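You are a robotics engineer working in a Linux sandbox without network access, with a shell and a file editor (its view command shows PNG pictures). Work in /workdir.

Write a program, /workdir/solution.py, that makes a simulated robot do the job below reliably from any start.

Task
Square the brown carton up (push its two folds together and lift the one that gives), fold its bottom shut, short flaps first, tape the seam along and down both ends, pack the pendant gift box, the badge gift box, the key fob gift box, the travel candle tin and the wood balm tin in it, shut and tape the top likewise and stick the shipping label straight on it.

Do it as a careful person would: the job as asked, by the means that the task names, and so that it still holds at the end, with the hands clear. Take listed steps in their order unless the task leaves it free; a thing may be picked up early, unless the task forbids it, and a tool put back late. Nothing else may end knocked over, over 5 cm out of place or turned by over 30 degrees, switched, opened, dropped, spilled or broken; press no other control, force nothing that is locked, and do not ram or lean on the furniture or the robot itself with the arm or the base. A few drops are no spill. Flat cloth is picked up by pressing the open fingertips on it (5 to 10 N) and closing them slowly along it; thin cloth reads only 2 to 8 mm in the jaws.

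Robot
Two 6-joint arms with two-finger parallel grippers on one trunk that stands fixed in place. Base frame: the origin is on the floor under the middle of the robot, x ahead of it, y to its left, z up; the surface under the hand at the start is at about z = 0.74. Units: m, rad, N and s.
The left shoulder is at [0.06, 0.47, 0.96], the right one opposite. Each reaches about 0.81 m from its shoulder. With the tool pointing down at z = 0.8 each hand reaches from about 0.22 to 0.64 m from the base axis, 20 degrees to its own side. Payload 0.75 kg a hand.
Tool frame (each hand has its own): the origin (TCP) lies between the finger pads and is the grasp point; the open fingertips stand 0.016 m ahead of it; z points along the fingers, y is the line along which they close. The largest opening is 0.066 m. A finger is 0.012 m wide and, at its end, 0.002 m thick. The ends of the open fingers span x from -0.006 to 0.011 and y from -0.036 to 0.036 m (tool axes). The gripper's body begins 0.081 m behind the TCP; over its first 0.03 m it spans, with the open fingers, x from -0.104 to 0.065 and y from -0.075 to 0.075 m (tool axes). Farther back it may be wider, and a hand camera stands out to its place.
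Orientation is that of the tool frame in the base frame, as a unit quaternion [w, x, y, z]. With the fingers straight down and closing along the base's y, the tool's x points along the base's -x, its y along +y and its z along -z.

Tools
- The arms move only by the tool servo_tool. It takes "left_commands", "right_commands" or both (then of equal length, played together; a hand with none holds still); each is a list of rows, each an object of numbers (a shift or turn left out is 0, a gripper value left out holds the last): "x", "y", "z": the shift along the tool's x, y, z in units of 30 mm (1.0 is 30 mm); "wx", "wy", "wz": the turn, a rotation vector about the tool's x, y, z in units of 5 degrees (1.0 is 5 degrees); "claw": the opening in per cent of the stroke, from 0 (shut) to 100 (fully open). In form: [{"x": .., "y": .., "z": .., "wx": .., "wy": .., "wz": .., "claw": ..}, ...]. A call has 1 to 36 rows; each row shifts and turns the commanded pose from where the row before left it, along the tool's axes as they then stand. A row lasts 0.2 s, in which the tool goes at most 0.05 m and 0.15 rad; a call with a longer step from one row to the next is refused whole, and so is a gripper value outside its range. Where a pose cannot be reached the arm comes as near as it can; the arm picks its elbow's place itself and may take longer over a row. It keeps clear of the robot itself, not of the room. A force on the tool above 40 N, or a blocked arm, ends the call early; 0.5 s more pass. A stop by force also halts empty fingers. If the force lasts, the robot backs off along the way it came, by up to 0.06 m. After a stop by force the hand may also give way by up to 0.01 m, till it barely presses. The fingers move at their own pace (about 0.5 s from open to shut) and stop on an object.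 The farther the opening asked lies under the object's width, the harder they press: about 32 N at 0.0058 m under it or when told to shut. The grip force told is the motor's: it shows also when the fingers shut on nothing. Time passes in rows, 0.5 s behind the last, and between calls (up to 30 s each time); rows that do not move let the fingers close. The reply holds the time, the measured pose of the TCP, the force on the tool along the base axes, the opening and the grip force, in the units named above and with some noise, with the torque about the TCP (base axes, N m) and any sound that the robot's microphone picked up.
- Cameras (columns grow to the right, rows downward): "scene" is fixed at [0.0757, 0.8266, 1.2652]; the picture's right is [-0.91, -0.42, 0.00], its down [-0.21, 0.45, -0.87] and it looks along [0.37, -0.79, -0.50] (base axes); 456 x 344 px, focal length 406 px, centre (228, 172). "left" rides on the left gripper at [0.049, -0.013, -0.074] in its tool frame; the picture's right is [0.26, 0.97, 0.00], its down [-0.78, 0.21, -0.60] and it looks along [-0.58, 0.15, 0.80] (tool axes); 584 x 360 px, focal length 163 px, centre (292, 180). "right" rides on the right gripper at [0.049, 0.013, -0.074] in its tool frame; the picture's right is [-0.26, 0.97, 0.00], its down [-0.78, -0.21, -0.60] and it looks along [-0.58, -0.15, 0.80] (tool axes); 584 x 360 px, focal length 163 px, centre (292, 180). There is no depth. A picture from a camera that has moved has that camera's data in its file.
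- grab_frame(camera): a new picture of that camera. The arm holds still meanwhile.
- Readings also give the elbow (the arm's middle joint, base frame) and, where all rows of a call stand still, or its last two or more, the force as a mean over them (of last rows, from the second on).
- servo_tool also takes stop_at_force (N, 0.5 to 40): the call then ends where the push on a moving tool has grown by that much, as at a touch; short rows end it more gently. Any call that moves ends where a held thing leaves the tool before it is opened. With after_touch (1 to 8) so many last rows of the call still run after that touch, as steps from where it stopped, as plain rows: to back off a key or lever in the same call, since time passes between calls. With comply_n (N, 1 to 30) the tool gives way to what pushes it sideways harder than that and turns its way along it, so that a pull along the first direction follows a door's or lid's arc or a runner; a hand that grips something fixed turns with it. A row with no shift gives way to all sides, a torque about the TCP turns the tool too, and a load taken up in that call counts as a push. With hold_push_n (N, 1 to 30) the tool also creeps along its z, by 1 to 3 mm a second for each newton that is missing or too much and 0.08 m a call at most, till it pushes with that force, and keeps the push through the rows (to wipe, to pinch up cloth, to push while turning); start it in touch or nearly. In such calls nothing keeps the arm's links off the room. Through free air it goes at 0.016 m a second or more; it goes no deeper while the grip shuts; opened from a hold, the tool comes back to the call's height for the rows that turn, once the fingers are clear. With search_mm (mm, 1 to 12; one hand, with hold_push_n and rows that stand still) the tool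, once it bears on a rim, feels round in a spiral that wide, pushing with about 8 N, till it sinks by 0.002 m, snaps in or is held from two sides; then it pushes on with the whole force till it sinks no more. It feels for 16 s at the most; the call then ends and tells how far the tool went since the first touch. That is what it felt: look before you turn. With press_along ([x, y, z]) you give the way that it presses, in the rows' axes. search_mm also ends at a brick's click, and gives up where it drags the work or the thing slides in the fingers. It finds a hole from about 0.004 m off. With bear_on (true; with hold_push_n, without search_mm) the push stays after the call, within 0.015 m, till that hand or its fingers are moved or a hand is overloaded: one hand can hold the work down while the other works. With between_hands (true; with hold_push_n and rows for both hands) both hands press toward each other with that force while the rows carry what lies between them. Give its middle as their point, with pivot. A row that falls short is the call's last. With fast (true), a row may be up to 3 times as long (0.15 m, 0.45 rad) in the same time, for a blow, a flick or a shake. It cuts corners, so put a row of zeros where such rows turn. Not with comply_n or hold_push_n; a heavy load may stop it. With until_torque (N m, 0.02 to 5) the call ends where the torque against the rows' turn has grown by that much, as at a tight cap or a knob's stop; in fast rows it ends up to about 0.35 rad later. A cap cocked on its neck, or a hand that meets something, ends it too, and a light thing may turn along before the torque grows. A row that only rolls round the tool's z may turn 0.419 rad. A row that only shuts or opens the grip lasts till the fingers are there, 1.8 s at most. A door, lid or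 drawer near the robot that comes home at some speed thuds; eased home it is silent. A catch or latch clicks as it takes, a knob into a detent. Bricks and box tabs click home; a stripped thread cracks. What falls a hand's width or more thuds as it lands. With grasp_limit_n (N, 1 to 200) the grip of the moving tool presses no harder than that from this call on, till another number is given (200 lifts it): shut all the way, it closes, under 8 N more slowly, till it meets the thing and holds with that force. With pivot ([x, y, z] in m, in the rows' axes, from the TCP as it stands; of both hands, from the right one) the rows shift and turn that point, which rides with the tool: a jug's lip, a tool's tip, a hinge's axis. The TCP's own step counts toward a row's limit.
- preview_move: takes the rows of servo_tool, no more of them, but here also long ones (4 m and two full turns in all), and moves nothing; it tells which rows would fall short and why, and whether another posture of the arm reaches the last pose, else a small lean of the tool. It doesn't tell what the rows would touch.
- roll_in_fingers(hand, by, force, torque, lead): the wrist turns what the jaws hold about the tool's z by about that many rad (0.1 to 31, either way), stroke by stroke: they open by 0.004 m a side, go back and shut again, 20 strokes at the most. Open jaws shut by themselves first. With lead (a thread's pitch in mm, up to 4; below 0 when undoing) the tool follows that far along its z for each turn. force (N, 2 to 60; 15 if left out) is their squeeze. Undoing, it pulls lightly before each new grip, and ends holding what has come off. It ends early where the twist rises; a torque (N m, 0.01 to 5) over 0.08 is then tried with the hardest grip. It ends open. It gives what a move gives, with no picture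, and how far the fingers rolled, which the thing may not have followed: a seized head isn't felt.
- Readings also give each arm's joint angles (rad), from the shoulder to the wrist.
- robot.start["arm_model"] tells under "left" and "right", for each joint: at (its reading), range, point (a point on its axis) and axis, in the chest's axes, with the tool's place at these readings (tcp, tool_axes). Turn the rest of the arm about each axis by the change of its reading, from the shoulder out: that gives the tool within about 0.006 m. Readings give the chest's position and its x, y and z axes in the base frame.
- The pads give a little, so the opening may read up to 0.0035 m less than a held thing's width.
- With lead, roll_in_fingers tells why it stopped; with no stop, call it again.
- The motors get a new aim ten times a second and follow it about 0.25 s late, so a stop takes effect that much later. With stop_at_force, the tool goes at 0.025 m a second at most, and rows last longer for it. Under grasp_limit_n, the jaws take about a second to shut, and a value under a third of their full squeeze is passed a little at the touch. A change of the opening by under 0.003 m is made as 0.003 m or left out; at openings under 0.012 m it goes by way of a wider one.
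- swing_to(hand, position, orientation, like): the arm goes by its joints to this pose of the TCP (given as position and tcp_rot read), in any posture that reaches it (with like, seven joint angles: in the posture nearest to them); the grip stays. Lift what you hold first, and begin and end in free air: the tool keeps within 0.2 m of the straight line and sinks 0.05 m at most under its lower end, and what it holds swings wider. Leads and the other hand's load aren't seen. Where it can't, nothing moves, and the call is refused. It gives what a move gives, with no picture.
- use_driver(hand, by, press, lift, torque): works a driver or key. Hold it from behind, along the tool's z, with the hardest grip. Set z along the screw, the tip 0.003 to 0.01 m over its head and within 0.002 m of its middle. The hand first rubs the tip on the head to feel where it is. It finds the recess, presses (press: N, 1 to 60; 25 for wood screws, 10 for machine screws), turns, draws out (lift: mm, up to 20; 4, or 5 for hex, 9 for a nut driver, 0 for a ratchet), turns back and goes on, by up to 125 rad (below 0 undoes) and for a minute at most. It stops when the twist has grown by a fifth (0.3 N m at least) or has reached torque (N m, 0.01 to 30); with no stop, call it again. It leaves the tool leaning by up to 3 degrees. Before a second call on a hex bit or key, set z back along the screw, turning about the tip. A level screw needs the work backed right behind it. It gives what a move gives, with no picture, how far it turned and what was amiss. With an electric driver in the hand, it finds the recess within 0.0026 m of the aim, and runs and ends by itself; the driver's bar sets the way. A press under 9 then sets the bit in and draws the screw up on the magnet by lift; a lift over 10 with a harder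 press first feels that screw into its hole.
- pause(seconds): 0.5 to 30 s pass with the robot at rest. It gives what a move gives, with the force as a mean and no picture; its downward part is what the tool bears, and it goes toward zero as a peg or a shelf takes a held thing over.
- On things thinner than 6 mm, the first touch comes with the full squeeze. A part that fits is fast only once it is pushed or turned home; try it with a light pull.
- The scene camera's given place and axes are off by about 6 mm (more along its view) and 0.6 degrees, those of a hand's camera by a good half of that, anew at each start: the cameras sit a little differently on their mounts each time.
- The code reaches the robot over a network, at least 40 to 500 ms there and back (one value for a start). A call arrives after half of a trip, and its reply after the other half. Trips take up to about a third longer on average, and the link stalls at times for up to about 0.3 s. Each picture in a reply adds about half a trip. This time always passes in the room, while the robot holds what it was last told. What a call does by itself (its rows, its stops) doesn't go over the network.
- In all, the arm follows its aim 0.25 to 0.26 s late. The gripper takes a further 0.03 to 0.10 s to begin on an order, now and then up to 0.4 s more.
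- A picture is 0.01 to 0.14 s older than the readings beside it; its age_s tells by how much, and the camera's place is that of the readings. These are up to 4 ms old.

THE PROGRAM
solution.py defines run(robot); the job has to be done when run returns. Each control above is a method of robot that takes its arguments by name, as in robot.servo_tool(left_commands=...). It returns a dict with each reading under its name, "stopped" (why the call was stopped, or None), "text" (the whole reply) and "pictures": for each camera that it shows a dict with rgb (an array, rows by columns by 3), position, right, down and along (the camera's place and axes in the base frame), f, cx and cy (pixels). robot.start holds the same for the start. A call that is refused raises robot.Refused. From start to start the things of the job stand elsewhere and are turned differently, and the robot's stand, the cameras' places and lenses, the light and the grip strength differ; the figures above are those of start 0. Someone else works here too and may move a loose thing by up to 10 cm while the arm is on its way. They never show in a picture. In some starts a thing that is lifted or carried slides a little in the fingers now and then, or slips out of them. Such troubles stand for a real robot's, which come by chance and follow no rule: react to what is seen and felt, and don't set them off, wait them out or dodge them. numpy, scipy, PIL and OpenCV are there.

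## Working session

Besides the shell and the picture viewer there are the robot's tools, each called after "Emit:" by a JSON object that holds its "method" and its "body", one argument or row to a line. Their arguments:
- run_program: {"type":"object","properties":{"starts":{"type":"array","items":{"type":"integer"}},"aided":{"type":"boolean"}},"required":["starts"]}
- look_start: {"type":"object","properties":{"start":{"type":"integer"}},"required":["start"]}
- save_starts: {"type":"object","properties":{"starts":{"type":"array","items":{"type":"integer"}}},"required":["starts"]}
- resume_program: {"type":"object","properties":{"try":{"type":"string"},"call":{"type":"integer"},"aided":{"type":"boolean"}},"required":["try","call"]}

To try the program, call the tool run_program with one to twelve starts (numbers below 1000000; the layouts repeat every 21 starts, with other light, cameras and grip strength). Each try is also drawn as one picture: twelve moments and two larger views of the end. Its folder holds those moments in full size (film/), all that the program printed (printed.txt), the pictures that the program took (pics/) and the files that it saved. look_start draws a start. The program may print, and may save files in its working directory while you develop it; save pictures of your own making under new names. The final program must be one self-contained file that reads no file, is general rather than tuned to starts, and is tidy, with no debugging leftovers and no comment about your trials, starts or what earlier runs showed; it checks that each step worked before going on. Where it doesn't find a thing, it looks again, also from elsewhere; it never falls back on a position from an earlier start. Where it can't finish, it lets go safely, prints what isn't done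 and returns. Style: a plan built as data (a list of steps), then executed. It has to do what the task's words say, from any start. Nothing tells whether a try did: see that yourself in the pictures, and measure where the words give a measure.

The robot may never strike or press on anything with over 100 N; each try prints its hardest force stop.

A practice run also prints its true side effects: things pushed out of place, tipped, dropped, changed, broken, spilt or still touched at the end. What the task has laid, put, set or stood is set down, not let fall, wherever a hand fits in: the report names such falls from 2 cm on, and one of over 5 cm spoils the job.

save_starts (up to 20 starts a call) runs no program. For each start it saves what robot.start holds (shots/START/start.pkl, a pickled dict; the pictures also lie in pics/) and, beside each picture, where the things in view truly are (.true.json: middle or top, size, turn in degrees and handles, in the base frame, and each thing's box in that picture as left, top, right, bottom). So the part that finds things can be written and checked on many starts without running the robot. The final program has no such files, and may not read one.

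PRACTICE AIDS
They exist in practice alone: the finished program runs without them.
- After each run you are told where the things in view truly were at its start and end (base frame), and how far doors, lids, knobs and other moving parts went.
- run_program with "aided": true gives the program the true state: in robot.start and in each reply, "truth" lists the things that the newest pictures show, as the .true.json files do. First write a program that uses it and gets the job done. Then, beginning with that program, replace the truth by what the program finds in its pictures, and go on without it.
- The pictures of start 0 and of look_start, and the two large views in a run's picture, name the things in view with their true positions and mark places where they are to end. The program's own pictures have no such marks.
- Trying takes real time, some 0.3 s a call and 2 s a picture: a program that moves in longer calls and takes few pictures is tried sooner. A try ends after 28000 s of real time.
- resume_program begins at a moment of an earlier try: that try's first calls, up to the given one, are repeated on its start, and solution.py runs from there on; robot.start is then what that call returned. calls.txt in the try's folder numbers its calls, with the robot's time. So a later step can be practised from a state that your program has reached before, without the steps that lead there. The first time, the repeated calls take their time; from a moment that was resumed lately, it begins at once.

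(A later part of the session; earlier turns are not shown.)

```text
truly, at the end (base frame, m): brown carton middle [0.455, -0.028, 0.792], turned -42.0 degrees; shipping label middle [0.432, -0.063, 0.845], turned -130.0 degrees; red tape gun middle [0.449, -0.283, 0.769], turned 5.0 degrees; brown carton back top flap middle [0.383, -0.119, 0.843], turned to 90.3 degrees (shut 90.0, open 0.0); label feeder middle [0.577, 0.353, 0.777], turned -60.0 degrees; brown carton back wall middle [0.358, -0.147, 0.792], turned to 92.5 degrees (shut 90.0, open 0.0); brown carton right wall middle [0.49, -0.162, 0.792], turned to 87.5 degrees (shut 90.0, open 0.0); brown carton front top flap middle [0.43, -0.057, 0.843], turned to 90.5 degrees (shut 90.0, open 0.0); brown carton left top flap middle [0.352, -0.037, 0.833], turned to 99.2 degrees (shut 90.0, open 0.0)
truly, parts that move: brown carton back bottom flap turns from 90 (shut) to 0 (open) degrees: 0 at the start, 0 to 90.5 on the way, 90 at the end; brown carton front bottom flap turns from 90 (shut) to 0 (open) degrees: 0 at the start, 0 to 90.5 on the way, 90.2 at the end; brown carton left bottom flap turns from 90 (shut) to 0 (open) degrees: 0 at the start, 0 to 172 on the way, 93.1 at the end; brown carton back wall turns from 90 (shut) to 0 (open) degrees: 178 at the start, 45 to 178 on the way, 92.5 at the end; brown carton left wall turns from 90 (shut) to 0 (open) degrees: 2 at the start, 2 to 135 on the way, 87.5 at the end; brown carton back top flap turns from 90 (shut) to 0 (open) degrees: 0 at the start, -80.4 to 90.5 on the way, 90.3 at the end; brown carton front top flap turns from 90 (shut) to 0 (open) degrees: 0 at the start, -78.5 to 90.6 on the way, 90.5 at the end; brown carton left top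 flap turns from 90 (shut) to 0 (open) degrees: 0 at the start, 0 to 172 on the way, 99.2 at the end
The carton is packed, taped and labelled.

start 111: the program ran to its end; ended at 1270 s after 764 calls; force stops 0; side effects: none; picture: runs/112_start111/film.png
truly, at the start (base frame, m): brown carton middle [0.425, 0.105, 0.742], turned -90.0 degrees; pendant gift box middle [0.31, 0.295, 0.753], turned -86.0 degrees; brown carton inside top [0.38, 0.105, 0.818], turned -90.0 degrees; badge gift box middle [0.315, 0.39, 0.756], turned -96.0 degrees; key fob gift box middle [0.395, 0.3, 0.751], turned -93.0 degrees; travel candle tin middle [0.405, 0.4, 0.759], turned -90.0 degrees; wood balm tin middle [0.435, -0.39, 0.752], turned -90.0 degrees; shipping label middle [0.54, 0.34, 0.815], turned -90.0 degrees; brown carton back bottom flap middle [0.336, -0.045, 0.751], turned to 0.0 degrees (shut 90.0, open 0.0); label feeder middle [0.566, 0.34, 0.777], turned -90.0 degrees; brown carton back wall middle [0.425, -0.045, 0.751], turned to 178.0 degrees (shut 90.0, open 0.0); brown carton back top flap middle [0.514, -0.045, 0.751], turned to 0.0 degrees (shut 90.0, open 0.0); brown carton front bottom flap middle [0.336, 0.105, 0.742], turned to 0.0 degrees (shut 90.0, open 0.0); brown carton left bottom flap middle [0.34, 0.14, 0.748], turned to 0.0 degrees (shut 90.0, open 0.0); brown carton left wall middle [0.425, 0.14, 0.748], turned to 2.0 degrees (shut 90.0, open 0.0); brown carton left top flap middle [0.51, 0.14, 0.748], turned to 0.0 degrees (shut 90.0, open 0.0)
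truly, at the end (base frame, m): brown carton middle [0.456, -0.031, 0.792], turned -43.0 degrees; shipping label middle [0.428, -0.066, 0.845], turned -133.0 degrees; red tape gun middle [0.447, -0.285, 0.769], turned 5.0 degrees; label feeder middle [0.566, 0.34, 0.777], turned -90.0 degrees; brown carton back top flap middle [0.381, -0.12, 0.843], turned to 90.3 degrees (shut 90.0, open 0.0); brown carton back wall middle [0.355, -0.147, 0.792], turned to 92.5 degrees (shut 90.0, open 0.0); brown carton right top flap middle [0.458, -0.141, 0.834], turned to 97.8 degrees (shut 90.0, open 0.0); brown carton right wall middle [0.487, -0.166, 0.792], turned to 87.5 degrees (shut 90.0, open 0.0); brown carton front top flap middle [0.43, -0.059, 0.843], turned to 90.5 degrees (shut 90.0, open 0.0); brown carton left top flap middle [0.353, -0.037, 0.834], turned to 97.4 degrees (shut 90.0, open 0.0)
truly, parts that move: brown carton back bottom flap turns from 90 (shut) to 0 (open) degrees: 0 at the start, 0 to 90.5 on the way, 90 at the end; brown carton back wall turns from 90 (shut) to 0 (open) degrees: 178 at the start, 45 to 178 on the way, 92.5 at the end; brown carton back top flap turns from 90 (shut) to 0 (open) degrees: 0 at the start, -81.5 to 90.5 on the way, 90.3 at the end; brown carton front bottom flap turns from 90 (shut) to 0 (open) degrees: 0 at the start, 0 to 90.5 on the way, 90.2 at the end; brown carton left bottom flap turns from 90 (shut) to 0 (open) degrees: 0 at the start, 0 to 172 on the way, 94.3 at the end; brown carton left wall turns from 90 (shut) to 0 (open) degrees: 2 at the start, 2 to 135 on the way, 87.5 at the end; brown carton left top flap turns from 90 (shut) to 0 (open) degrees: 0 at the start, 0 to 172 on the way, 97.4 at the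 end; brown carton front top flap turns from 90 (shut) to 0 (open) degrees: 0 at the start, -74.8 to 90.5 on the way, 90.5 at the end
Could not pack the pendant gift box: the pendant gift box has been moved.
Could not pack the wood balm tin: the wood balm tin has slipped from the hand.
The carton is packed, taped and labelled.

start 117: the program ran to its end; ended at 1426 s after 754 calls; force stops 0; side effects: none; picture: runs/112_start117/film.png
truly, at the start (base frame, m): brown carton middle [0.425, 0.105, 0.742], turned -90.0 degrees; pendant gift box middle [0.31, 0.295, 0.753], turned -86.0 degrees; brown carton inside top [0.38, 0.105, 0.818], turned -90.0 degrees; badge gift box middle [0.315, 0.39, 0.756], turned -96.0 degrees; key fob gift box middle [0.395, 0.3, 0.751], turned -93.0 degrees; travel candle tin middle [0.405, 0.4, 0.759], turned -90.0 degrees; wood balm tin middle [0.435, -0.39, 0.752], turned -90.0 degrees; shipping label middle [0.54, 0.34, 0.815], turned -90.0 degrees; brown carton back bottom flap middle [0.336, -0.045, 0.751], turned to 0.0 degrees (shut 90.0, open 0.0); brown carton back wall middle [0.425, -0.045, 0.751], turned to 178.0 degrees (shut 90.0, open 0.0); brown carton front bottom flap middle [0.336, 0.105, 0.742], turned to 0.0 degrees (shut 90.0, open 0.0); brown carton left bottom flap middle [0.34, 0.14, 0.748], turned to 0.0 degrees (shut 90.0, open 0.0); brown carton back top flap middle [0.514, -0.045, 0.751], turned to 0.0 degrees (shut 90.0, open 0.0); brown carton left wall middle [0.425, 0.14, 0.748], turned to 2.0 degrees (shut 90.0, open 0.0); label feeder middle [0.566, 0.34, 0.777], turned -90.0 degrees; brown carton front top flap middle [0.514, 0.105, 0.742], turned to 0.0 degrees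 (shut 90.0, open 0.0)
truly, at the end (base frame, m): brown carton middle [0.461, -0.02, 0.792], turned -44.0 degrees; shipping label middle [0.434, -0.057, 0.845], turned -133.0 degrees; red tape gun middle [0.465, -0.275, 0.769], turned 7.0 degrees; label feeder middle [0.566, 0.34, 0.777], turned -90.0 degrees; brown carton back top flap middle [0.386, -0.108, 0.843], turned to 90.4 degrees (shut 90.0, open 0.0); brown carton back wall middle [0.36, -0.136, 0.792], turned to 92.5 degrees (shut 90.0, open 0.0); brown carton back bottom flap middle [0.386, -0.108, 0.742], turned to 90.0 degrees (shut 90.0, open 0.0); brown carton front top flap middle [0.435, -0.048, 0.843], turned to 90.5 degrees (shut 90.0, open 0.0); brown carton left top flap middle [0.358, -0.026, 0.833], turned to 99.1 degrees (shut 90.0, open 0.0)
truly, parts that move: brown carton back bottom flap turns from 90 (shut) to 0 (open) degrees: 0 at the start, 0 to 90.5 on the way, 90 at the end; brown carton back wall turns from 90 (shut) to 0 (open) degrees: 178 at the start, 45 to 178 on the way, 92.5 at the end; brown carton front bottom flap turns from 90 (shut) to 0 (open) degrees: 0 at the start, 0 to 90.5 on the way, 90.2 at the end; brown carton left bottom flap turns from 90 (shut) to 0 (open) degrees: 0 at the start, 0 to 172 on the way, 94.3 at the end; brown carton back top flap turns from 90 (shut) to 0 (open) degrees: 0 at the start, -78.3 to 90.6 on the way, 90.4 at the end; brown carton left wall turns from 90 (shut) to 0 (open) degrees: 2 at the start, 2 to 135 on the way, 87.5 at the end; brown carton front top flap turns from 90 (shut) to 0 (open) degrees: 0 at the start, -78.5 to 90.5 on the way, 90.5 at the end; brown carton left top flap turns from 90 (shut) to 0 (open) degrees: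 0 at the start, 0 to 172 on the way, 99.1 at the end
Could not pack the badge gift box: the badge gift box has slipped from the hand.
The carton is packed, taped and labelled.

start 123: the program ran to its end; ended at 1356 s after 823 calls; force stops 0; side effects: none; picture: runs/112_start123/film.png
truly, at the start (base frame, m): brown carton middle [0.425, 0.105, 0.742], turned -90.0 degrees; pendant gift box middle [0.31, 0.295, 0.753], turned -86.0 degrees; brown carton inside top [0.38, 0.105, 0.818], turned -90.0 degrees; badge gift box middle [0.315, 0.39, 0.756], turned -96.0 degrees; key fob gift box middle [0.395, 0.3, 0.751], turned -93.0 degrees; travel candle tin middle [0.405, 0.4, 0.759], turned -90.0 degrees; wood balm tin middle [0.435, -0.39, 0.752], turned -90.0 degrees; shipping label middle [0.54, 0.34, 0.815], turned -90.0 degrees; brown carton back bottom flap middle [0.336, -0.045, 0.751], turned to 0.0 degrees (shut 90.0, open 0.0); label feeder middle [0.566, 0.34, 0.777], turned -90.0 degrees; brown carton back wall middle [0.425, -0.045, 0.751], turned to 178.0 degrees (shut 90.0, open 0.0); brown carton front bottom flap middle [0.336, 0.105, 0.742], turned to 0.0 degrees (shut 90.0, open 0.0); brown carton left bottom flap middle [0.34, 0.14, 0.748], turned to 0.0 degrees (shut 90.0, open 0.0); brown carton left wall middle [0.425, 0.14, 0.748], turned to 2.0 degrees (shut 90.0, open 0.0); brown carton back top flap middle [0.514, -0.045, 0.751], turned to 0.0 degrees (shut 90.0, open 0.0); brown carton front top flap middle [0.514, 0.105, 0.742], turned to 0.0 degrees (shut 90.0, open 0.0)
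truly, at the end (base frame, m): brown carton middle [0.466, -0.031, 0.792], turned -43.0 degrees; shipping label middle [0.54, 0.34, 0.815], turned -90.0 degrees; red tape gun middle [0.458, -0.292, 0.769], turned 3.0 degrees; label feeder middle [0.566, 0.34, 0.777], turned -90.0 degrees; brown carton back top flap middle [0.391, -0.119, 0.843], turned to 90.4 degrees (shut 90.0, open 0.0); brown carton back wall middle [0.365, -0.147, 0.792], turned to 92.4 degrees (shut 90.0, open 0.0); brown carton right wall middle [0.497, -0.165, 0.792], turned to 87.6 degrees (shut 90.0, open 0.0); brown carton front top flap middle [0.44, -0.059, 0.843], turned to 90.5 degrees (shut 90.0, open 0.0); brown carton left top flap middle [0.362, -0.037, 0.834], turned to 97.3 degrees (shut 90.0, open 0.0)
truly, parts that move: brown carton back bottom flap turns from 90 (shut) to 0 (open) degrees: 0 at the start, 0 to 90.5 on the way, 90 at the end; brown carton back wall turns from 90 (shut) to 0 (open) degrees: 178 at the start, 45 to 178 on the way, 92.4 at the end; brown carton front bottom flap turns from 90 (shut) to 0 (open) degrees: 0 at the start, 0 to 90.5 on the way, 90.2 at the end; brown carton left bottom flap turns from 90 (shut) to 0 (open) degrees: 0 at the start, 0 to 172 on the way, 94.9 at the end; brown carton left wall turns from 90 (shut) to 0 (open) degrees: 2 at the start, 2 to 135 on the way, 87.6 at the end; brown carton back top flap turns from 90 (shut) to 0 (open) degrees: 0 at the start, -80.1 to 90.5 on the way, 90.4 at the end; brown carton front top flap turns from 90 (shut) to 0 (open) degrees: 0 at the start, -77.5 to 90.5 on the way, 90.5 at the end; brown carton left top flap turns from 90 (shut) to 0 (open) degrees: 0 at the start, 0 to 172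 on the way, 97.3 at the end
Could not tape the top: stopped in row 9 (right hand): the held thing left the tool; the commanded pose is now the measured one.
Could not tape the top: the tape does not stick all the way.
Could not tape the top: the tape does not stick all the way.
Not done: tape the top; lay the label on; press the label down

start 126: the program ran to its end; ended at 1266 s after 740 calls; force stops 0; side effects: none; picture: runs/112_start126/film.png
truly, at the start (base frame, m): brown carton middle [0.369, 0.123, 0.742], turned -97.0 degrees; pendant gift box middle [0.305, 0.301, 0.753], turned -88.0 degrees; brown carton inside top [0.325, 0.128, 0.818], turned -97.0 degrees; badge gift box middle [0.337, 0.39, 0.756], turned -115.0 degrees; key fob gift box middle [0.374, 0.298, 0.751], turned -90.0 degrees; travel candle tin middle [0.453, 0.42, 0.759], turned -74.0 degrees; wood balm tin middle [0.322, -0.409, 0.752], turned -76.0 degrees; shipping label middle [0.559, 0.384, 0.815], turned -76.0 degrees; brown carton back bottom flap middle [0.262, -0.015, 0.751], turned to 0.0 degrees (shut 90.0, open 0.0); brown carton back wall middle [0.35, -0.026, 0.751], turned to 178.0 degrees (shut 90.0, open 0.0); brown carton front bottom flap middle [0.281, 0.133, 0.742], turned to 0.0 degrees (shut 90.0, open 0.0); brown carton back top flap middle [0.439, -0.037, 0.751], turned to 0.0 degrees (shut 90.0, open 0.0); brown carton left bottom flap middle [0.289, 0.168, 0.748], turned to 0.0 degrees (shut 90.0, open 0.0); brown carton left wall middle [0.373, 0.157, 0.748], turned to 2.0 degrees (shut 90.0, open 0.0); brown carton front top flap middle [0.457, 0.112, 0.742], turned to 0.0 degrees (shut 90.0, open 0.0); brown carton left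 top flap middle [0.457, 0.147, 0.748], turned to 0.0 degrees (shut 90.0, open 0.0)
truly, at the end (base frame, m): brown carton middle [0.464, -0.026, 0.792], turned -43.0 degrees; shipping label middle [0.436, -0.06, 0.845], turned -133.0 degrees; red tape gun middle [0.464, -0.265, 0.769], turned 6.0 degrees; label feeder middle [0.584, 0.39, 0.777], turned -76.0 degrees; brown carton back top flap middle [0.39, -0.115, 0.843], turned to 90.3 degrees (shut 90.0, open 0.0); brown carton back wall middle [0.364, -0.143, 0.792], turned to 92.5 degrees (shut 90.0, open 0.0); brown carton front top flap middle [0.438, -0.054, 0.843], turned to 90.4 degrees (shut 90.0, open 0.0); brown carton left top flap middle [0.361, -0.033, 0.835], turned to 96.2 degrees (shut 90.0, open 0.0)
truly, parts that move: brown carton back bottom flap turns from 90 (shut) to 0 (open) degrees: 0 at the start, 0 to 90.6 on the way, 90 at the end; brown carton back wall turns from 90 (shut) to 0 (open) degrees: 178 at the start, 45 to 178 on the way, 92.5 at the end; brown carton front bottom flap turns from 90 (shut) to 0 (open) degrees: 0 at the start, 0 to 90.5 on the way, 90.1 at the end; brown carton back top flap turns from 90 (shut) to 0 (open) degrees: 0 at the start, -79.4 to 90.5 on the way, 90.3 at the end; brown carton left bottom flap turns from 90 (shut) to 0 (open) degrees: 0 at the start, 0 to 172 on the way, 92.4 at the end; brown carton left wall turns from 90 (shut) to 0 (open) degrees: 2 at the start, 2 to 135 on the way, 87.5 at the end; brown carton front top flap turns from 90 (shut) to 0 (open) degrees: 0 at the start, -74.8 to 90.5 on the way, 90.4 at the end; brown carton left top flap turns from 90 (shut) to 0 (open) degrees: 0 at the start, 0 to 172 on the way, 96.2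 at the end
The carton is packed, taped and labelled.

start 127: the program ran to its end; ended at 1059 s after 712 calls; force stops 0; side effects: none; picture: runs/112_start127/film.png
truly, at the start (base frame, m): brown carton middle [0.396, 0.104, 0.742], turned -77.0 degrees; pendant gift box middle [0.313, 0.293, 0.753], turned -87.0 degrees; brown carton inside top [0.353, 0.094, 0.818], turned -77.0 degrees; badge gift box middle [0.294, 0.399, 0.756], turned -114.0 degrees; key fob gift box middle [0.428, 0.289, 0.751], turned -84.0 degrees; travel candle tin middle [0.387, 0.386, 0.759], turned -90.0 degrees; wood balm tin middle [0.414, -0.441, 0.752], turned -93.0 degrees; shipping label middle [0.516, 0.389, 0.815], turned -98.0 degrees; brown carton back bottom flap middle [0.345, -0.062, 0.751], turned to 0.0 degrees (shut 90.0, open 0.0); brown carton back wall middle [0.431, -0.041, 0.751], turned to 178.0 degrees (shut 90.0, open 0.0); brown carton front bottom flap middle [0.31, 0.084, 0.742], turned to 0.0 degrees (shut 90.0, open 0.0); brown carton left bottom flap middle [0.306, 0.119, 0.748], turned to 0.0 degrees (shut 90.0, open 0.0); brown carton back top flap middle [0.518, -0.021, 0.751], turned to 0.0 degrees (shut 90.0, open 0.0); brown carton left wall middle [0.388, 0.139, 0.748], turned to 2.0 degrees (shut 90.0, open 0.0); brown carton front top flap middle [0.483, 0.125, 0.742], turned to 0.0 degrees (shut 90.0, open 0.0); brown carton left top flap middle [0.471, 0.158, 0.748], turned to 0.0 degrees (shut 90.0, open 0.0)
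truly, at the end (base frame, m): brown carton middle [0.459, -0.026, 0.792], turned -44.0 degrees; shipping label middle [0.428, -0.06, 0.845], turned -135.0 degrees; red tape gun middle [0.453, -0.275, 0.769], turned 5.0 degrees; label feeder middle [0.542, 0.386, 0.777], turned -98.0 degrees; brown carton back top flap middle [0.383, -0.113, 0.843], turned to 90.3 degrees (shut 90.0, open 0.0); brown carton back wall middle [0.356, -0.14, 0.792], turned to 92.5 degrees (shut 90.0, open 0.0); brown carton right top flap middle [0.459, -0.136, 0.834], turned to 97.2 degrees (shut 90.0, open 0.0); brown carton right wall middle [0.487, -0.161, 0.792], turned to 87.5 degrees (shut 90.0, open 0.0); brown carton front top flap middle [0.432, -0.053, 0.843], turned to 90.4 degrees (shut 90.0, open 0.0); brown carton left top flap middle [0.356, -0.03, 0.835], turned to 95.5 degrees (shut 90.0, open 0.0)
truly, parts that move: brown carton back bottom flap turns from 90 (shut) to 0 (open) degrees: 0 at the start, 0 to 90.5 on the way, 90 at the end; brown carton back wall turns from 90 (shut) to 0 (open) degrees: 178 at the start, 45 to 178 on the way, 92.5 at the end; brown carton front bottom flap turns from 90 (shut) to 0 (open) degrees: 0 at the start, 0 to 90.5 on the way, 90.2 at the end; brown carton left bottom flap turns from 90 (shut) to 0 (open) degrees: 0 at the start, 0 to 172 on the way, 93.8 at the end; brown carton back top flap turns from 90 (shut) to 0 (open) degrees: 0 at the start, -81.7 to 90.5 on the way, 90.3 at the end; brown carton left wall turns from 90 (shut) to 0 (open) degrees: 2 at the start, 2 to 135 on the way, 87.5 at the end; brown carton front top flap turns from 90 (shut) to 0 (open) degrees: 0 at the start, -77.9 to 90.5 on the way, 90.4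 at the end; brown carton left top flap turns from 90 (shut) to 0 (open) degrees: 0 at the start, 0 to 172 on the way, 95.5 at the end
Could not pack the badge gift box: the badge gift box has slipped from the hand.
The carton is packed, taped and labelled.

start 128: the program ran to its end; ended at 1077 s after 717 calls; force stops 0; side effects: none; picture: runs/112_start128/film.png
truly, at the start (base frame, m): brown carton middle [0.48, 0.103, 0.742], turned -115.0 degrees; pendant gift box middle [0.355, 0.309, 0.753], turned -100.0 degrees; brown carton inside top [0.44, 0.122, 0.818], turned -115.0 degrees; badge gift box middle [0.441, 0.414, 0.756], turned -115.0 degrees; key fob gift box middle [0.484, 0.3, 0.751], turned -106.0 degrees; travel candle tin middle [0.577, 0.385, 0.759], turned -77.0 degrees; shipping label middle [0.675, 0.254, 0.815], turned -87.0 degrees; brown carton left bottom flap middle [0.419, 0.171, 0.748], turned to 0.0 degrees (shut 90.0, open 0.0); brown carton left wall middle [0.496, 0.135, 0.748], turned to 2.0 degrees (shut 90.0, open 0.0); brown carton front bottom flap middle [0.4, 0.141, 0.742], turned to 0.0 degrees (shut 90.0, open 0.0); label feeder middle [0.701, 0.255, 0.777], turned -87.0 degrees; brown carton left top flap middle [0.572, 0.098, 0.748], turned to 0.0 degrees (shut 90.0, open 0.0); red tape gun middle [0.499, -0.283, 0.769], turned 5.0 degrees; brown carton front top flap middle [0.561, 0.065, 0.742], turned to 0.0 degrees (shut 90.0, open 0.0)
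truly, at the end (base frame, m): brown carton middle [0.456, -0.026, 0.792], turned -44.0 degrees; shipping label middle [0.426, -0.06, 0.845], turned -134.0 degrees; red tape gun middle [0.492, -0.282, 0.769], turned 5.0 degrees; brown carton back top flap middle [0.38, -0.113, 0.843], turned to 90.3 degrees (shut 90.0, open 0.0); brown carton back wall middle [0.353, -0.14, 0.792], turned to 92.6 degrees (shut 90.0, open 0.0); brown carton right top flap middle [0.457, -0.136, 0.834], turned to 97.4 degrees (shut 90.0, open 0.0); brown carton right wall middle [0.485, -0.161, 0.792], turned to 87.4 degrees (shut 90.0, open 0.0); brown carton back bottom flap middle [0.38, -0.113, 0.742], turned to 90.0 degrees (shut 90.0, open 0.0); brown carton front top flap middle [0.43, -0.053, 0.843], turned to 90.4 degrees (shut 90.0, open 0.0); brown carton left top flap middle [0.353, -0.03, 0.835], turned to 95.6 degrees (shut 90.0, open 0.0)
truly, parts that move: brown carton left bottom flap turns from 90 (shut) to 0 (open) degrees: 0 at the start, 0 to 172 on the way, 92.1 at the end; brown carton left wall turns from 90 (shut) to 0 (open) degrees: 2 at the start, 2 to 135 on the way, 87.4 at the end; brown carton front bottom flap turns from 90 (shut) to 0 (open) degrees: 0 at the start, 0 to 90.5 on the way, 90.2 at the end; brown carton left top flap turns from 90 (shut) to 0 (open) degrees: 0 at the start, 0 to 172 on the way, 95.6 at the end; brown carton front top flap turns from 90 (shut) to 0 (open) degrees: 0 at the start, -75.1 to 90.5 on the way, 90.4 at the end; brown carton right top flap turns from 90 (shut) to 0 (open) degrees: -0 at the start, -0 to 172 on the way, 97.4 at the end; brown carton back bottom flap turns from 90 (shut) to 0 (open) degrees: 0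 at the start, 0 to 90.5 on the way, 90 at the end; brown carton right bottom flap turns from 90 (shut) to 0 (open) degrees: -0 at the start, -0 to 172 on the way, 94.3 at the end
The carton is packed, taped and labelled.

start 129: the program ran to its end; ended at 1074 s after 696 calls; force stops 0; side effects: none; picture: runs/112_start129/film.png
truly, at the start (base frame, m): brown carton middle [0.391, 0.121, 0.742], turned -74.0 degrees; pendant gift box middle [0.346, 0.309, 0.753], turned -72.0 degrees; brown carton inside top [0.349, 0.109, 0.818], turned -74.0 degrees; badge gift box middle [0.292, 0.403, 0.756], turned -103.0 degrees; key fob gift box middle [0.441, 0.336, 0.751], turned -98.0 degrees; travel candle tin middle [0.418, 0.423, 0.759], turned -100.0 degrees; wood balm tin middle [0.551, -0.4, 0.752], turned -93.0 degrees; shipping label middle [0.555, 0.34, 0.815], turned -60.0 degrees; brown carton back bottom flap middle [0.348, -0.047, 0.751], turned to 0.0 degrees (shut 90.0, open 0.0); brown carton front bottom flap middle [0.306, 0.097, 0.742], turned to 0.0 degrees (shut 90.0, open 0.0); brown carton back wall middle [0.433, -0.023, 0.751], turned to 178.0 degrees (shut 90.0, open 0.0); brown carton left bottom flap middle [0.3, 0.131, 0.748], turned to 0.0 degrees (shut 90.0, open 0.0); label feeder middle [0.577, 0.353, 0.777], turned -60.0 degrees; brown carton left wall middle [0.382, 0.155, 0.748], turned to 2.0 degrees (shut 90.0, open 0.0); brown carton back top flap middle [0.518, 0.002, 0.751], turned to 0.0 degrees (shut 90.0, open 0.0); brown carton left top flap middle [0.463, 0.179, 0.748], turned to 0.0 degrees (shut 90.0, open 0.0)
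truly, at the end (base frame, m): brown carton middle [0.458, -0.028, 0.792], turned -43.0 degrees; shipping label middle [0.432, -0.062, 0.845], turned -133.0 degrees; red tape gun middle [0.45, -0.286, 0.769], turned 5.0 degrees; brown carton back top flap middle [0.383, -0.116, 0.843], turned to 90.4 degrees (shut 90.0, open 0.0); label feeder middle [0.577, 0.353, 0.777], turned -60.0 degrees; brown carton back wall middle [0.357, -0.144, 0.792], turned to 92.4 degrees (shut 90.0, open 0.0); brown carton right top flap middle [0.46, -0.138, 0.835], turned to 97.0 degrees (shut 90.0, open 0.0); brown carton front top flap middle [0.431, -0.056, 0.843], turned to 90.4 degrees (shut 90.0, open 0.0); brown carton left top flap middle [0.354, -0.034, 0.835], turned to 96.0 degrees (shut 90.0, open 0.0)
truly, parts that move: brown carton back bottom flap turns from 90 (shut) to 0 (open) degrees: 0 at the start, 0 to 90.5 on the way, 90.2 at the end; brown carton front bottom flap turns from 90 (shut) to 0 (open) degrees: 0 at the start, 0 to 90.5 on the way, 90.2 at the end; brown carton back wall turns from 90 (shut) to 0 (open) degrees: 178 at the start, 45 to 178 on the way, 92.4 at the end; brown carton left bottom flap turns from 90 (shut) to 0 (open) degrees: 0 at the start, 0 to 172 on the way, 92.3 at the end; brown carton left wall turns from 90 (shut) to 0 (open) degrees: 2 at the start, 2 to 135 on the way, 87.6 at the end; brown carton back top flap turns from 90 (shut) to 0 (open) degrees: 0 at the start, -82.5 to 90.6 on the way, 90.4 at the end; brown carton left top flap turns from 90 (shut) to 0 (open) degrees: 0 at the start, 0 to 172 on the way, 96 at the end; brown carton front top flap turns from 90 (shut) to 0 (open) degrees: 0 at the start, -76.4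 to 90.5 on the way, 90.4 at the end
The carton is packed, taped and labelled.

start 140: the program ran to its end; ended at 1179 s after 693 calls; force stops 0; side effects: none; picture: runs/112_start140/film.png
truly, at the start (base frame, m): brown carton middle [0.425, 0.105, 0.742], turned -90.0 degrees; pendant gift box middle [0.31, 0.295, 0.753], turned -86.0 degrees; brown carton inside top [0.38, 0.105, 0.818], turned -90.0 degrees; badge gift box middle [0.315, 0.39, 0.756], turned -96.0 degrees; key fob gift box middle [0.395, 0.3, 0.751], turned -93.0 degrees; travel candle tin middle [0.405, 0.4, 0.759], turned -90.0 degrees; wood balm tin middle [0.435, -0.39, 0.752], turned -90.0 degrees; shipping label middle [0.54, 0.34, 0.815], turned -90.0 degrees; label feeder middle [0.566, 0.34, 0.777], turned -90.0 degrees; brown carton back bottom flap middle [0.336, -0.045, 0.751], turned to 0.0 degrees (shut 90.0, open 0.0); brown carton right bottom flap middle [0.34, -0.08, 0.744], turned to -0.0 degrees (shut 90.0, open 0.0); brown carton front bottom flap middle [0.336, 0.105, 0.742], turned to 0.0 degrees (shut 90.0, open 0.0); brown carton back wall middle [0.425, -0.045, 0.751], turned to 178.0 degrees (shut 90.0, open 0.0); brown carton left bottom flap middle [0.34, 0.14, 0.748], turned to 0.0 degrees (shut 90.0, open 0.0); brown carton left wall middle [0.425, 0.14, 0.748], turned to 2.0 degrees (shut 90.0, open 0.0); brown carton back top flap middle [0.514, -0.045, 0.751], turned to 0.0 degrees (shut 90.0, open 0.0)
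truly, at the end (base frame, m): brown carton middle [0.457, -0.031, 0.792], turned -44.0 degrees; shipping label middle [0.428, -0.07, 0.845], turned -133.0 degrees; red tape gun middle [0.467, -0.279, 0.769], turned 6.0 degrees; label feeder middle [0.566, 0.34, 0.777], turned -90.0 degrees; brown carton back top flap middle [0.382, -0.119, 0.843], turned to 90.3 degrees (shut 90.0, open 0.0); brown carton back wall middle [0.356, -0.146, 0.792], turned to 92.6 degrees (shut 90.0, open 0.0); brown carton front top flap middle [0.431, -0.059, 0.843], turned to 90.5 degrees (shut 90.0, open 0.0); brown carton left top flap middle [0.354, -0.036, 0.834], turned to 98.0 degrees (shut 90.0, open 0.0)
truly, parts that move: brown carton back bottom flap turns from 90 (shut) to 0 (open) degrees: 0 at the start, 0 to 90.5 on the way, 90.2 at the end; brown carton right bottom flap turns from 90 (shut) to 0 (open) degrees: -0 at the start, -0 to 172 on the way, 92.8 at the end; brown carton front bottom flap turns from 90 (shut) to 0 (open) degrees: 0 at the start, 0 to 90.5 on the way, 90 at the end; brown carton back wall turns from 90 (shut) to 0 (open) degrees: 178 at the start, 45 to 178 on the way, 92.6 at the end; brown carton left bottom flap turns from 90 (shut) to 0 (open) degrees: 0 at the start, 0 to 172 on the way, 95 at the end; brown carton left wall turns from 90 (shut) to 0 (open) degrees: 2 at the start, 2 to 135 on the way, 87.4 at the end; brown carton back top flap turns from 90 (shut) to 0 (open) degrees: 0 at the start, -78.1 to 90.5 on the way, 90.3 at the end; brown carton left top flap turns from 90 (shut) to 0 (open) degrees: 0 at the start, 0 to 172 on the way, 98 at the end
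The carton is packed, taped and labelled.
```

```bash
cd /workdir; ls runs | tail -20; ls runs/112_start123 runs/112_start123/pics | head -100; cat runs/112_start123/printed.txt
```

```text
110_start70
110_start75
110_start79
110_start84
110_start85
110_start86
110_start87
111_start25
112_start105
112_start106
112_start107
112_start108
112_start111
112_start117
112_start123
112_start126
112_start127
112_start128
112_start129
112_start140
runs/112_start123:
calls.txt
film
film.png
pics
printed.txt
solution.py

runs/112_start123/pics:
000_left.json
000_left.png
000_right.json
000_right.png
000_scene.json
000_scene.png
003_scene.json
003_scene.png
005_left.json
005_left.png
008_left.json
008_left.png
011_left.json
011_left.png
013_left.json
013_left.png
016_left.json
016_left.png
018_left.json
018_left.png
022_right.json
022_right.png
025_right.json
025_right.png
028_right.json
028_right.png
030_right.json
030_right.png
033_right.json
033_right.png
035_right.json
035_right.png
039_left.json
039_left.png
042_right.json
042_right.png
046_left.json
046_left.png
047_right.json
047_right.png
048_scene.json
048_scene.png
081_left.json
081_left.png
082_right.json
082_right.png
083_scene.json
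083_scene.png
099_left.json
099_left.png
100_right.json
100_right.png
101_scene.json
101_scene.png
121_left.json
121_left.png
122_right.json
122_right.png
123_scene.json
123_scene.png
162_left.json
162_left.png
163_right.json
163_right.png
164_scene.json
164_scene.png
171_right.json
171_right.png
179_right.json
179_right.png
183_right.json
183_right.png
187_right.json
187_right.png
194_right.json
194_right.png
207_right.json
207_right.png
221_right.json
221_right.png
235_right.json
235_right.png
244_right.json
244_right.png
255_right.json
255_right.png
264_right.json
264_right.png
282_right.json
282_right.png
284_right.json
Could not tape the top: stopped in row 9 (right hand): the held thing left the tool; the commanded pose is now the measured one.
Could not tape the top: the tape does not stick all the way.
Could not tape the top: the tape does not stick all the way.
Not done: tape the top; lay the label on; press the label down
```

```bash
cd /workdir; cat w/src/8_taping*; cat w/ends.py
```

```text
# ---------------------------------------------------------------- taping

GRIP = shift(0.05, 0, -0.005) @ axes(X, -Y, -Z) @ turn(Y, 35)
REARING = vec(0.348, -0.315, TABLE)
GUN_HULL = np.vstack([drum(*ROLLER[:2], ROLLER_RADIUS, (-0.029, 0.025))[0], TAPE_ROLL.corners,
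                      block((0.06, 0.2), (-0.02, 0.03), (-0.029,))])


def gun_goal(job, gun, push=0 * Z):
    """The right hand's goal that puts the gun at this pose.

    A gun that has cocked in the jaws is left so, and only its roller is brought to its place.
    """
    cocked = turn_about(ROLLER, Z, -np.degrees(np.arcsin(job.gun_in_tool[1, 0])))
    return Goal(gun @ cocked @ inv(job.gun_in_tool), np.array(push, float), apply(job.gun_in_tool, ROLLER))


def reared(lying, t, lift=0):
    """The gun on its way from lying flat (t = 0) to standing on its roller (t = 1).

    It is drawn back meanwhile, so that the hand clears the carton, and swings to the right of the
    forearm's line, so that the wrist does not pass through straight.
    """
    lying = shift(min(1, 4 * t) * np.minimum(REARING - place(lying), 0) * (X + Y)) @ lying
    swing = np.clip(heading(place(lying) - SHOULDER["right"]) - 33 - heading(lying[:3, 0]), -50, -10)
    gun = lying @ turn_about(HUB, Z, swing * t) @ turn_about(ROLLER, Y, 45 * t) @ turn_about(ROLLER, X, 55 * t ** 3)
    return shift(0, 0, TABLE + lift - apply(gun, GUN_HULL)[:, 2].min()) @ gun


def see_gun(job):
    """Bring the gun's pose in the hand up to date; tells whether it could be made out."""
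    rig = job.rig
    if rig.gap("right") < EMPTY:
        raise Trouble("the tape gun has slipped from the hand")
    view, tool, found = rig.look("right"), rig.tool("right"), []
    for cock in (0, -7, 7, -14, 14):
        guess = job.gun_in_tool @ turn_about(place(GRIP), Z, cock)
        result = fit_world([view], [HANDLE_AND_HUB], lambda x: tool @ nudge(x) @ guess,
                           (0.003, 0.002, 0.003, 0.02, 0.08, 0.08), reaches=(40, 30, 20, 12, 6, 4, 4))
        found.append((result.share * result.hits, nudge(result.x) @ guess))
        if cock == 0 and result.share > 0.6:
            break
    score, pose = best_of(found)
    if score > 20:
        job.gun_in_tool = pose
    return score > 20


def take_gun(job):
    """Grip the handle and rear the gun up on its roller, since it would twist out if lifted flat."""
    rig, arm = job.rig, job.rig.arms["right"]
    lying = approach(job, "right", GUN, lambda pose: Goal(shift(0.09 * Z) @ pose @ GRIP))
    if job.gun_home is None:
        job.gun_home = lying
    rig.move({"right": Goal(shift(0.03 * Z) @ lying @ GRIP)}, claw=62)
    rig.settle("right")
    rig.move({"right": Goal(lying @ GRIP)}, step=0.01)
    rig.settle("right")
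    rig.grip("right", 0)
    job.gun_in_tool = inv(rig.tool("right")) @ lying
    if not (0.015 < rig.gap("right") < 0.026 and see_gun(job)):
        raise Trouble("the hand has missed the tape gun")
    job.put_back["right"] = put_gun_back
    arm.weight, arm.weight_at = GUN_WEIGHT / 2, apply(job.gun_in_tool, GUN_BALANCE)
    rig.move(*[{"right": gun_goal(job, reared(lying, t, 0.002 * t))} for t in np.linspace(0.1, 1, 10)], swivel=0.05)
    arm.weight = GUN_WEIGHT
    rig.move({"right": gun_goal(job, reared(lying, 1, 0.05))})
    see_gun(job)


def put_gun_back(job):
    rig, arm, lying = job.rig, job.rig.arms["right"], job.gun_home
    see_gun(job)
    rig.move({"right": gun_goal(job, reared(lying, 1, 0.05))}, step=0.025)
    see_gun(job)
    rig.move({"right": gun_goal(job, reared(lying, 1, 0.002))}, step=0.012)
    arm.weight = GUN_WEIGHT / 2
    rig.move(*[{"right": gun_goal(job, reared(lying, t, 0.002 * t))} for t in np.linspace(0.9, 0.1, 9)], swivel=0.05)
    see_gun(job)
    rig.move({"right": gun_goal(job, lying)}, swivel=0.05)
    arm.weight, job.gun_home = 0, None
    job.put_back.clear()
    rig.grip("right", 70)
    rig.nudge(right=vec(-0.01, 0, 0.09))


@dataclass(frozen=True)
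class Spot:
    """A point of the tape's way, in the carton's level frame, and how far the gun leans ahead there.

    `facing` is 0 on the first end wall, 90 on top and 180 on the last.
    """
    along_seam: float
    height: float
    facing: float
    lean: float

    def point(self):
        return vec(0, self.along_seam, self.height)

    def normal(self):
        return vec(0, -cos(self.facing), sin(self.facing))


WAITING = Spot(-END - 0.06, TOP + 0.02, 90, 0)
FIRST_WALL = [Spot(-END, TOP - depth, 0, lean) for depth, lean in ((0.044, -52), (0.026, -54), (0.008, -55))]
FIRST_EDGE = [Spot(-END, TOP, facing, lean) for facing, lean in ((0, -54), (30, -36), (60, -18), (90, 0))]
SEAM = [Spot(s, TOP, 90, max(0, 100 * s)) for s in np.linspace(-0.1, 0.1, 11)]
LAST_EDGE = [Spot(END, TOP, facing, lean) for facing, lean in ((90, 10), (120, 27), (150, 44), (180, 60))]
LAST_WALL = [Spot(END, TOP - depth, 180, 60) for depth in (0.007, 0.026, 0.044)]


def rolling(job, spot, force=0, clear=0):
    """The stage with the roller pressed on a spot, or held clear of it."""
    deck, roller = job.carton.deck(), spot.point() + spot.normal() * (ROLLER_RADIUS + 0.001 + clear)
    gun = deck @ shift(roller) @ turn(X, -spot.lean) @ axes(-Z, -Y, -X) @ shift(-ROLLER)
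    return {"right": gun_goal(job, gun, along(deck, -force * spot.normal()))}


def dab(job, spot):
    """Press the roller on a spot of a wall, ever harder, till the tape is heard to run.

    Each time the gun gives in the jaws, it is lifted off and sighted anew.
    """
    rig, forces = job.rig, [1, 2, 3, 3, 4, 4, 5, 5, 7, 9, 11]
    while forces:
        rig.move(rolling(job, spot, clear=0.008), step=0.01, swivel=0.06)
        see_gun(job)
        rig.move(rolling(job, spot, clear=0.008))
        rig.settle("right")
        rig.heard("rip")
        gap, aim = rig.gap("right"), spot
        while forces and rig.gap("right") < gap + 0.0006:
            rig.move(rolling(job, aim, forces.pop(0)), step=0.004)
            if rig.heard("rip"):
                forces.clear()
            else:
                too_high = aim.height + rig.miss("right")[2] - spot.height
                aim = replace(aim, height=aim.height - 0.6 * too_high)
        rig.move(rolling(job, aim), rolling(job, aim, clear=0.008), step=0.008)


def stroke(job, spots):
    """Roll the tape on along the top."""
    rig = job.rig
    rig.move(rolling(job, spots[0], clear=0.008), step=0.015)
    see_gun(job)
    rig.move(rolling(job, spots[0], clear=0.008))
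    rig.settle("right")
    rig.move(rolling(job, spots[0]), rolling(job, spots[0], 6), step=0.004)
    rig.move(*[rolling(job, spot, 6) for spot in spots[1:]], step=0.007)
    rig.move(rolling(job, spots[-1]), rolling(job, spots[-1], clear=0.008), step=0.008)


def hold_seam(job):
    """Press both long flaps down, one with each finger of the left hand."""
    rig, deck = job.rig, job.carton.deck()

    def holding(height, force=0):
        way = pointing(vec(0, -sin(36), -cos(36)), Y)
        return {"left": tip(vec(0, 0.07, TOP + height), way, -Z * force).moved(deck)}

    rig.travel(holding(0.1), claw=90)
    rig.move(holding(0.06))
    rig.settle("left")
    rig.move(holding(0.04, 4), holding(0.002, 12), holding(0.002, 22), step=0.008)
    if abs(rig.miss("left")[2]) > 0.012:
        raise Trouble("the long flaps do not lie flat")


def hold_flap(job):
    """Move the left hand out of the gun's way, to press on the far flap alone."""
    rig, deck = job.rig, job.carton.deck()

    def holding(height, force=0):
        way = pointing(tilted(DOWN, 50, 48)[:3, 2], -X)
        return {"left": tip(vec(0.058, 0.02, TOP + height), way, -Z * force).moved(deck)}

    rig.nudge(left=along(deck, vec(0, 0, 0.001)))
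    rig.nudge(left=along(deck, vec(0.01, 0.03, 0.05)))
    rig.travel(holding(0.05), claw=0)
    rig.move(holding(0.002), holding(0.002, 18), step=0.012)


def cut(job):
    """Tip the gun back, so that the tape lies over the blade, and draw it away till the tape parts."""
    rig, spot = job.rig, Spot(END, TOP - 0.05, 180, 35)
    rig.heard("snap")
    rig.move(rolling(job, spot, clear=0.025), step=0.01, swivel=0.05)
    for height in (0.05, 0.08, 0.11):
        rig.move(rolling(job, replace(spot, height=TOP + height), clear=0.025), step=0.015)
        if rig.heard("snap"):
            return


def leave_carton(job):
    """Take the gun up, over the carton and back to its place."""
    rig = job.rig
    roller = apply(inv(job.carton.deck()) @ rig.goal("right").pose @ job.gun_in_tool, ROLLER)
    if roller[2] < TOP + 0.04:
        rig.nudge(right=Z * (TOP + 0.04 - roller[2]))
    over_the_top = [rolling(job, SEAM[5], clear=0.04)] if roller[1] > 0 else []
    rig.move(*over_the_top, rolling(job, WAITING), step=0.025)
    job.put_back["right"] = put_gun_back
    put_gun_back(job)


def lay_strip(job):
    """Lay a strip up one end wall, along the seam and down the other."""
    rig = job.rig
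    locate(job, GUN, ["right"])
    hold_seam(job)
    take_gun(job)
    rig.move(rolling(job, WAITING), step=0.025)
    job.put_back["right"] = leave_carton
    rig.move(rolling(job, FIRST_WALL[0], clear=0.025), step=0.025)
    for spot in FIRST_WALL:
        dab(job, spot)
    rig.move(*[rolling(job, spot, clear=0.01) for spot in FIRST_EDGE], swivel=0.035)
    stroke(job, SEAM[:6])
    hold_flap(job)
    stroke(job, SEAM[4:])
    rig.move(*[rolling(job, spot, clear=0.01) for spot in LAST_EDGE], swivel=0.06)
    for spot in LAST_WALL:
        dab(job, spot)
    cut(job)
    job.carton = job.carton.folded(LONG, 90)
    rig.nudge(left=Z * 0.001)
    rig.nudge(left=vec(0, 0.1, 0.06))
    rig.travel({"left": REST})
    leave_carton(job)
    rig.travel({"right": REST}, claw=100)


def is_taped(job):
    """Look at the seam from both ends; tape shows as a change of colour from the card beside it."""
    watch(job)
    views = track(job, HANDS, [job.carton.folded(LONG, angle) for angle in (90, 49)], flaps=(5, 0))
    if job.carton.long_flaps().min() < 80:
        return False
    rig, deck = job.rig, job.carton.deck()
    rig.travel({"left": tip(vec(0, 0.16, 0.1), pointing(vec(0, -0.4, -1), -Z)).moved(deck),
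                "right": tip(vec(0, -0.17, 0.1), pointing(vec(0.5, 0.5, -1), -Z)).moved(deck)})
    views += [rig.look(hand) for hand in HANDS]
    watch(job)

    def taped(spot, view):
        point = spot.point() - Z * 0.006 * (spot.facing != 90)
        if along(deck, spot.normal()) @ unit(place(view.pose) - apply(deck, point)) < 0.15:
            return False
        pixels = view.pixel(view.local(apply(deck, point + block((-0.045, -0.012, 0.012, 0.045), (0,), (0,)))))[None]
        colours = np.array([sample(image, pixels)[0] for image in (view.u, view.v, np.log(view.bright))])
        change = norm(colours[:, 1:3].mean(1) - colours[:, ::3].mean(1))
        return change > 0.15 and colours[2].min() > -1.2

    return all([any([taped(spot, view) for view in views]) for spot in FIRST_WALL + SEAM + LAST_WALL])


def tape(job):
    if job.carton.long_flaps().min() > 80 and is_taped(job):
        return
    lay_strip(job)
    if not is_taped(job):
        raise Trouble("the tape does not stick all the way")
"""ends.py RUNPREFIX [starts]: per try: last label view, both end views of top tape, both of bottom tape, packed view"""
exec(open('/workdir/w/lib.py').read())
import json
dirs=sorted(glob.glob(f'/workdir/runs/{sys.argv[1]}_*'),key=lambda d:int(d.split('start')[-1]))
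if len(sys.argv)>2: dirs=[d for d in dirs if d.split('start')[-1] in sys.argv[2:]]
ims=[];labs=[]
for d in dirs:
    P=[(int(os.path.basename(f).split('_')[0]),os.path.basename(f).split('_')[1][:-5],json.load(open(f)),f[:-5]+'.png') for f in glob.glob(d+'/pics/*.json')];P.sort(key=lambda p:p[:2])
    R=[p for p in P if p[1]=='right'];L=[p for p in P if p[1]=='left']
    # the end views of is_taped: a left picture followed at once by a right one, left camera low and near the carton's left end
    E=[(a,b) for a,b in zip(P,P[1:]) if a[1]=='left' and b[1]=='right' and b[0]==a[0]+1 and a[2]['position'][0]<.3 and a[2]['position'][1]<.12 and abs(b[2]['position'][0]-.5)<.12 and b[2]['position'][1]<-.15]
    top=[e for e in E if e[0][2]['position'][2]<min(x[0][2]['position'][2] for x in E)+.03][-1];bot=[e for e in E if e[0][2]['position'][2]>max(x[0][2]['position'][2] for x in E)-.03][-1]
    pk=[p for p in R if bot[0][0]<p[0]<top[0][0] and norm(np.subtract(p[2]['position'],(.33,-.02,.94)))<.04 and -.6<p[2]['along'][2]<-.38][-1]
    for p,l in ((bot[0],'bottom'),(bot[1],''),(pk,'packed'),(top[0],'top'),(top[1],''),(R[-1],'label')):
        ims.append(cv2.imread(p[3])[:270,112:472]);labs.append(d.split('start')[-1]+' '+l)
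mont(ims,'/workdir/w/a.png',6,.72,labs)
```

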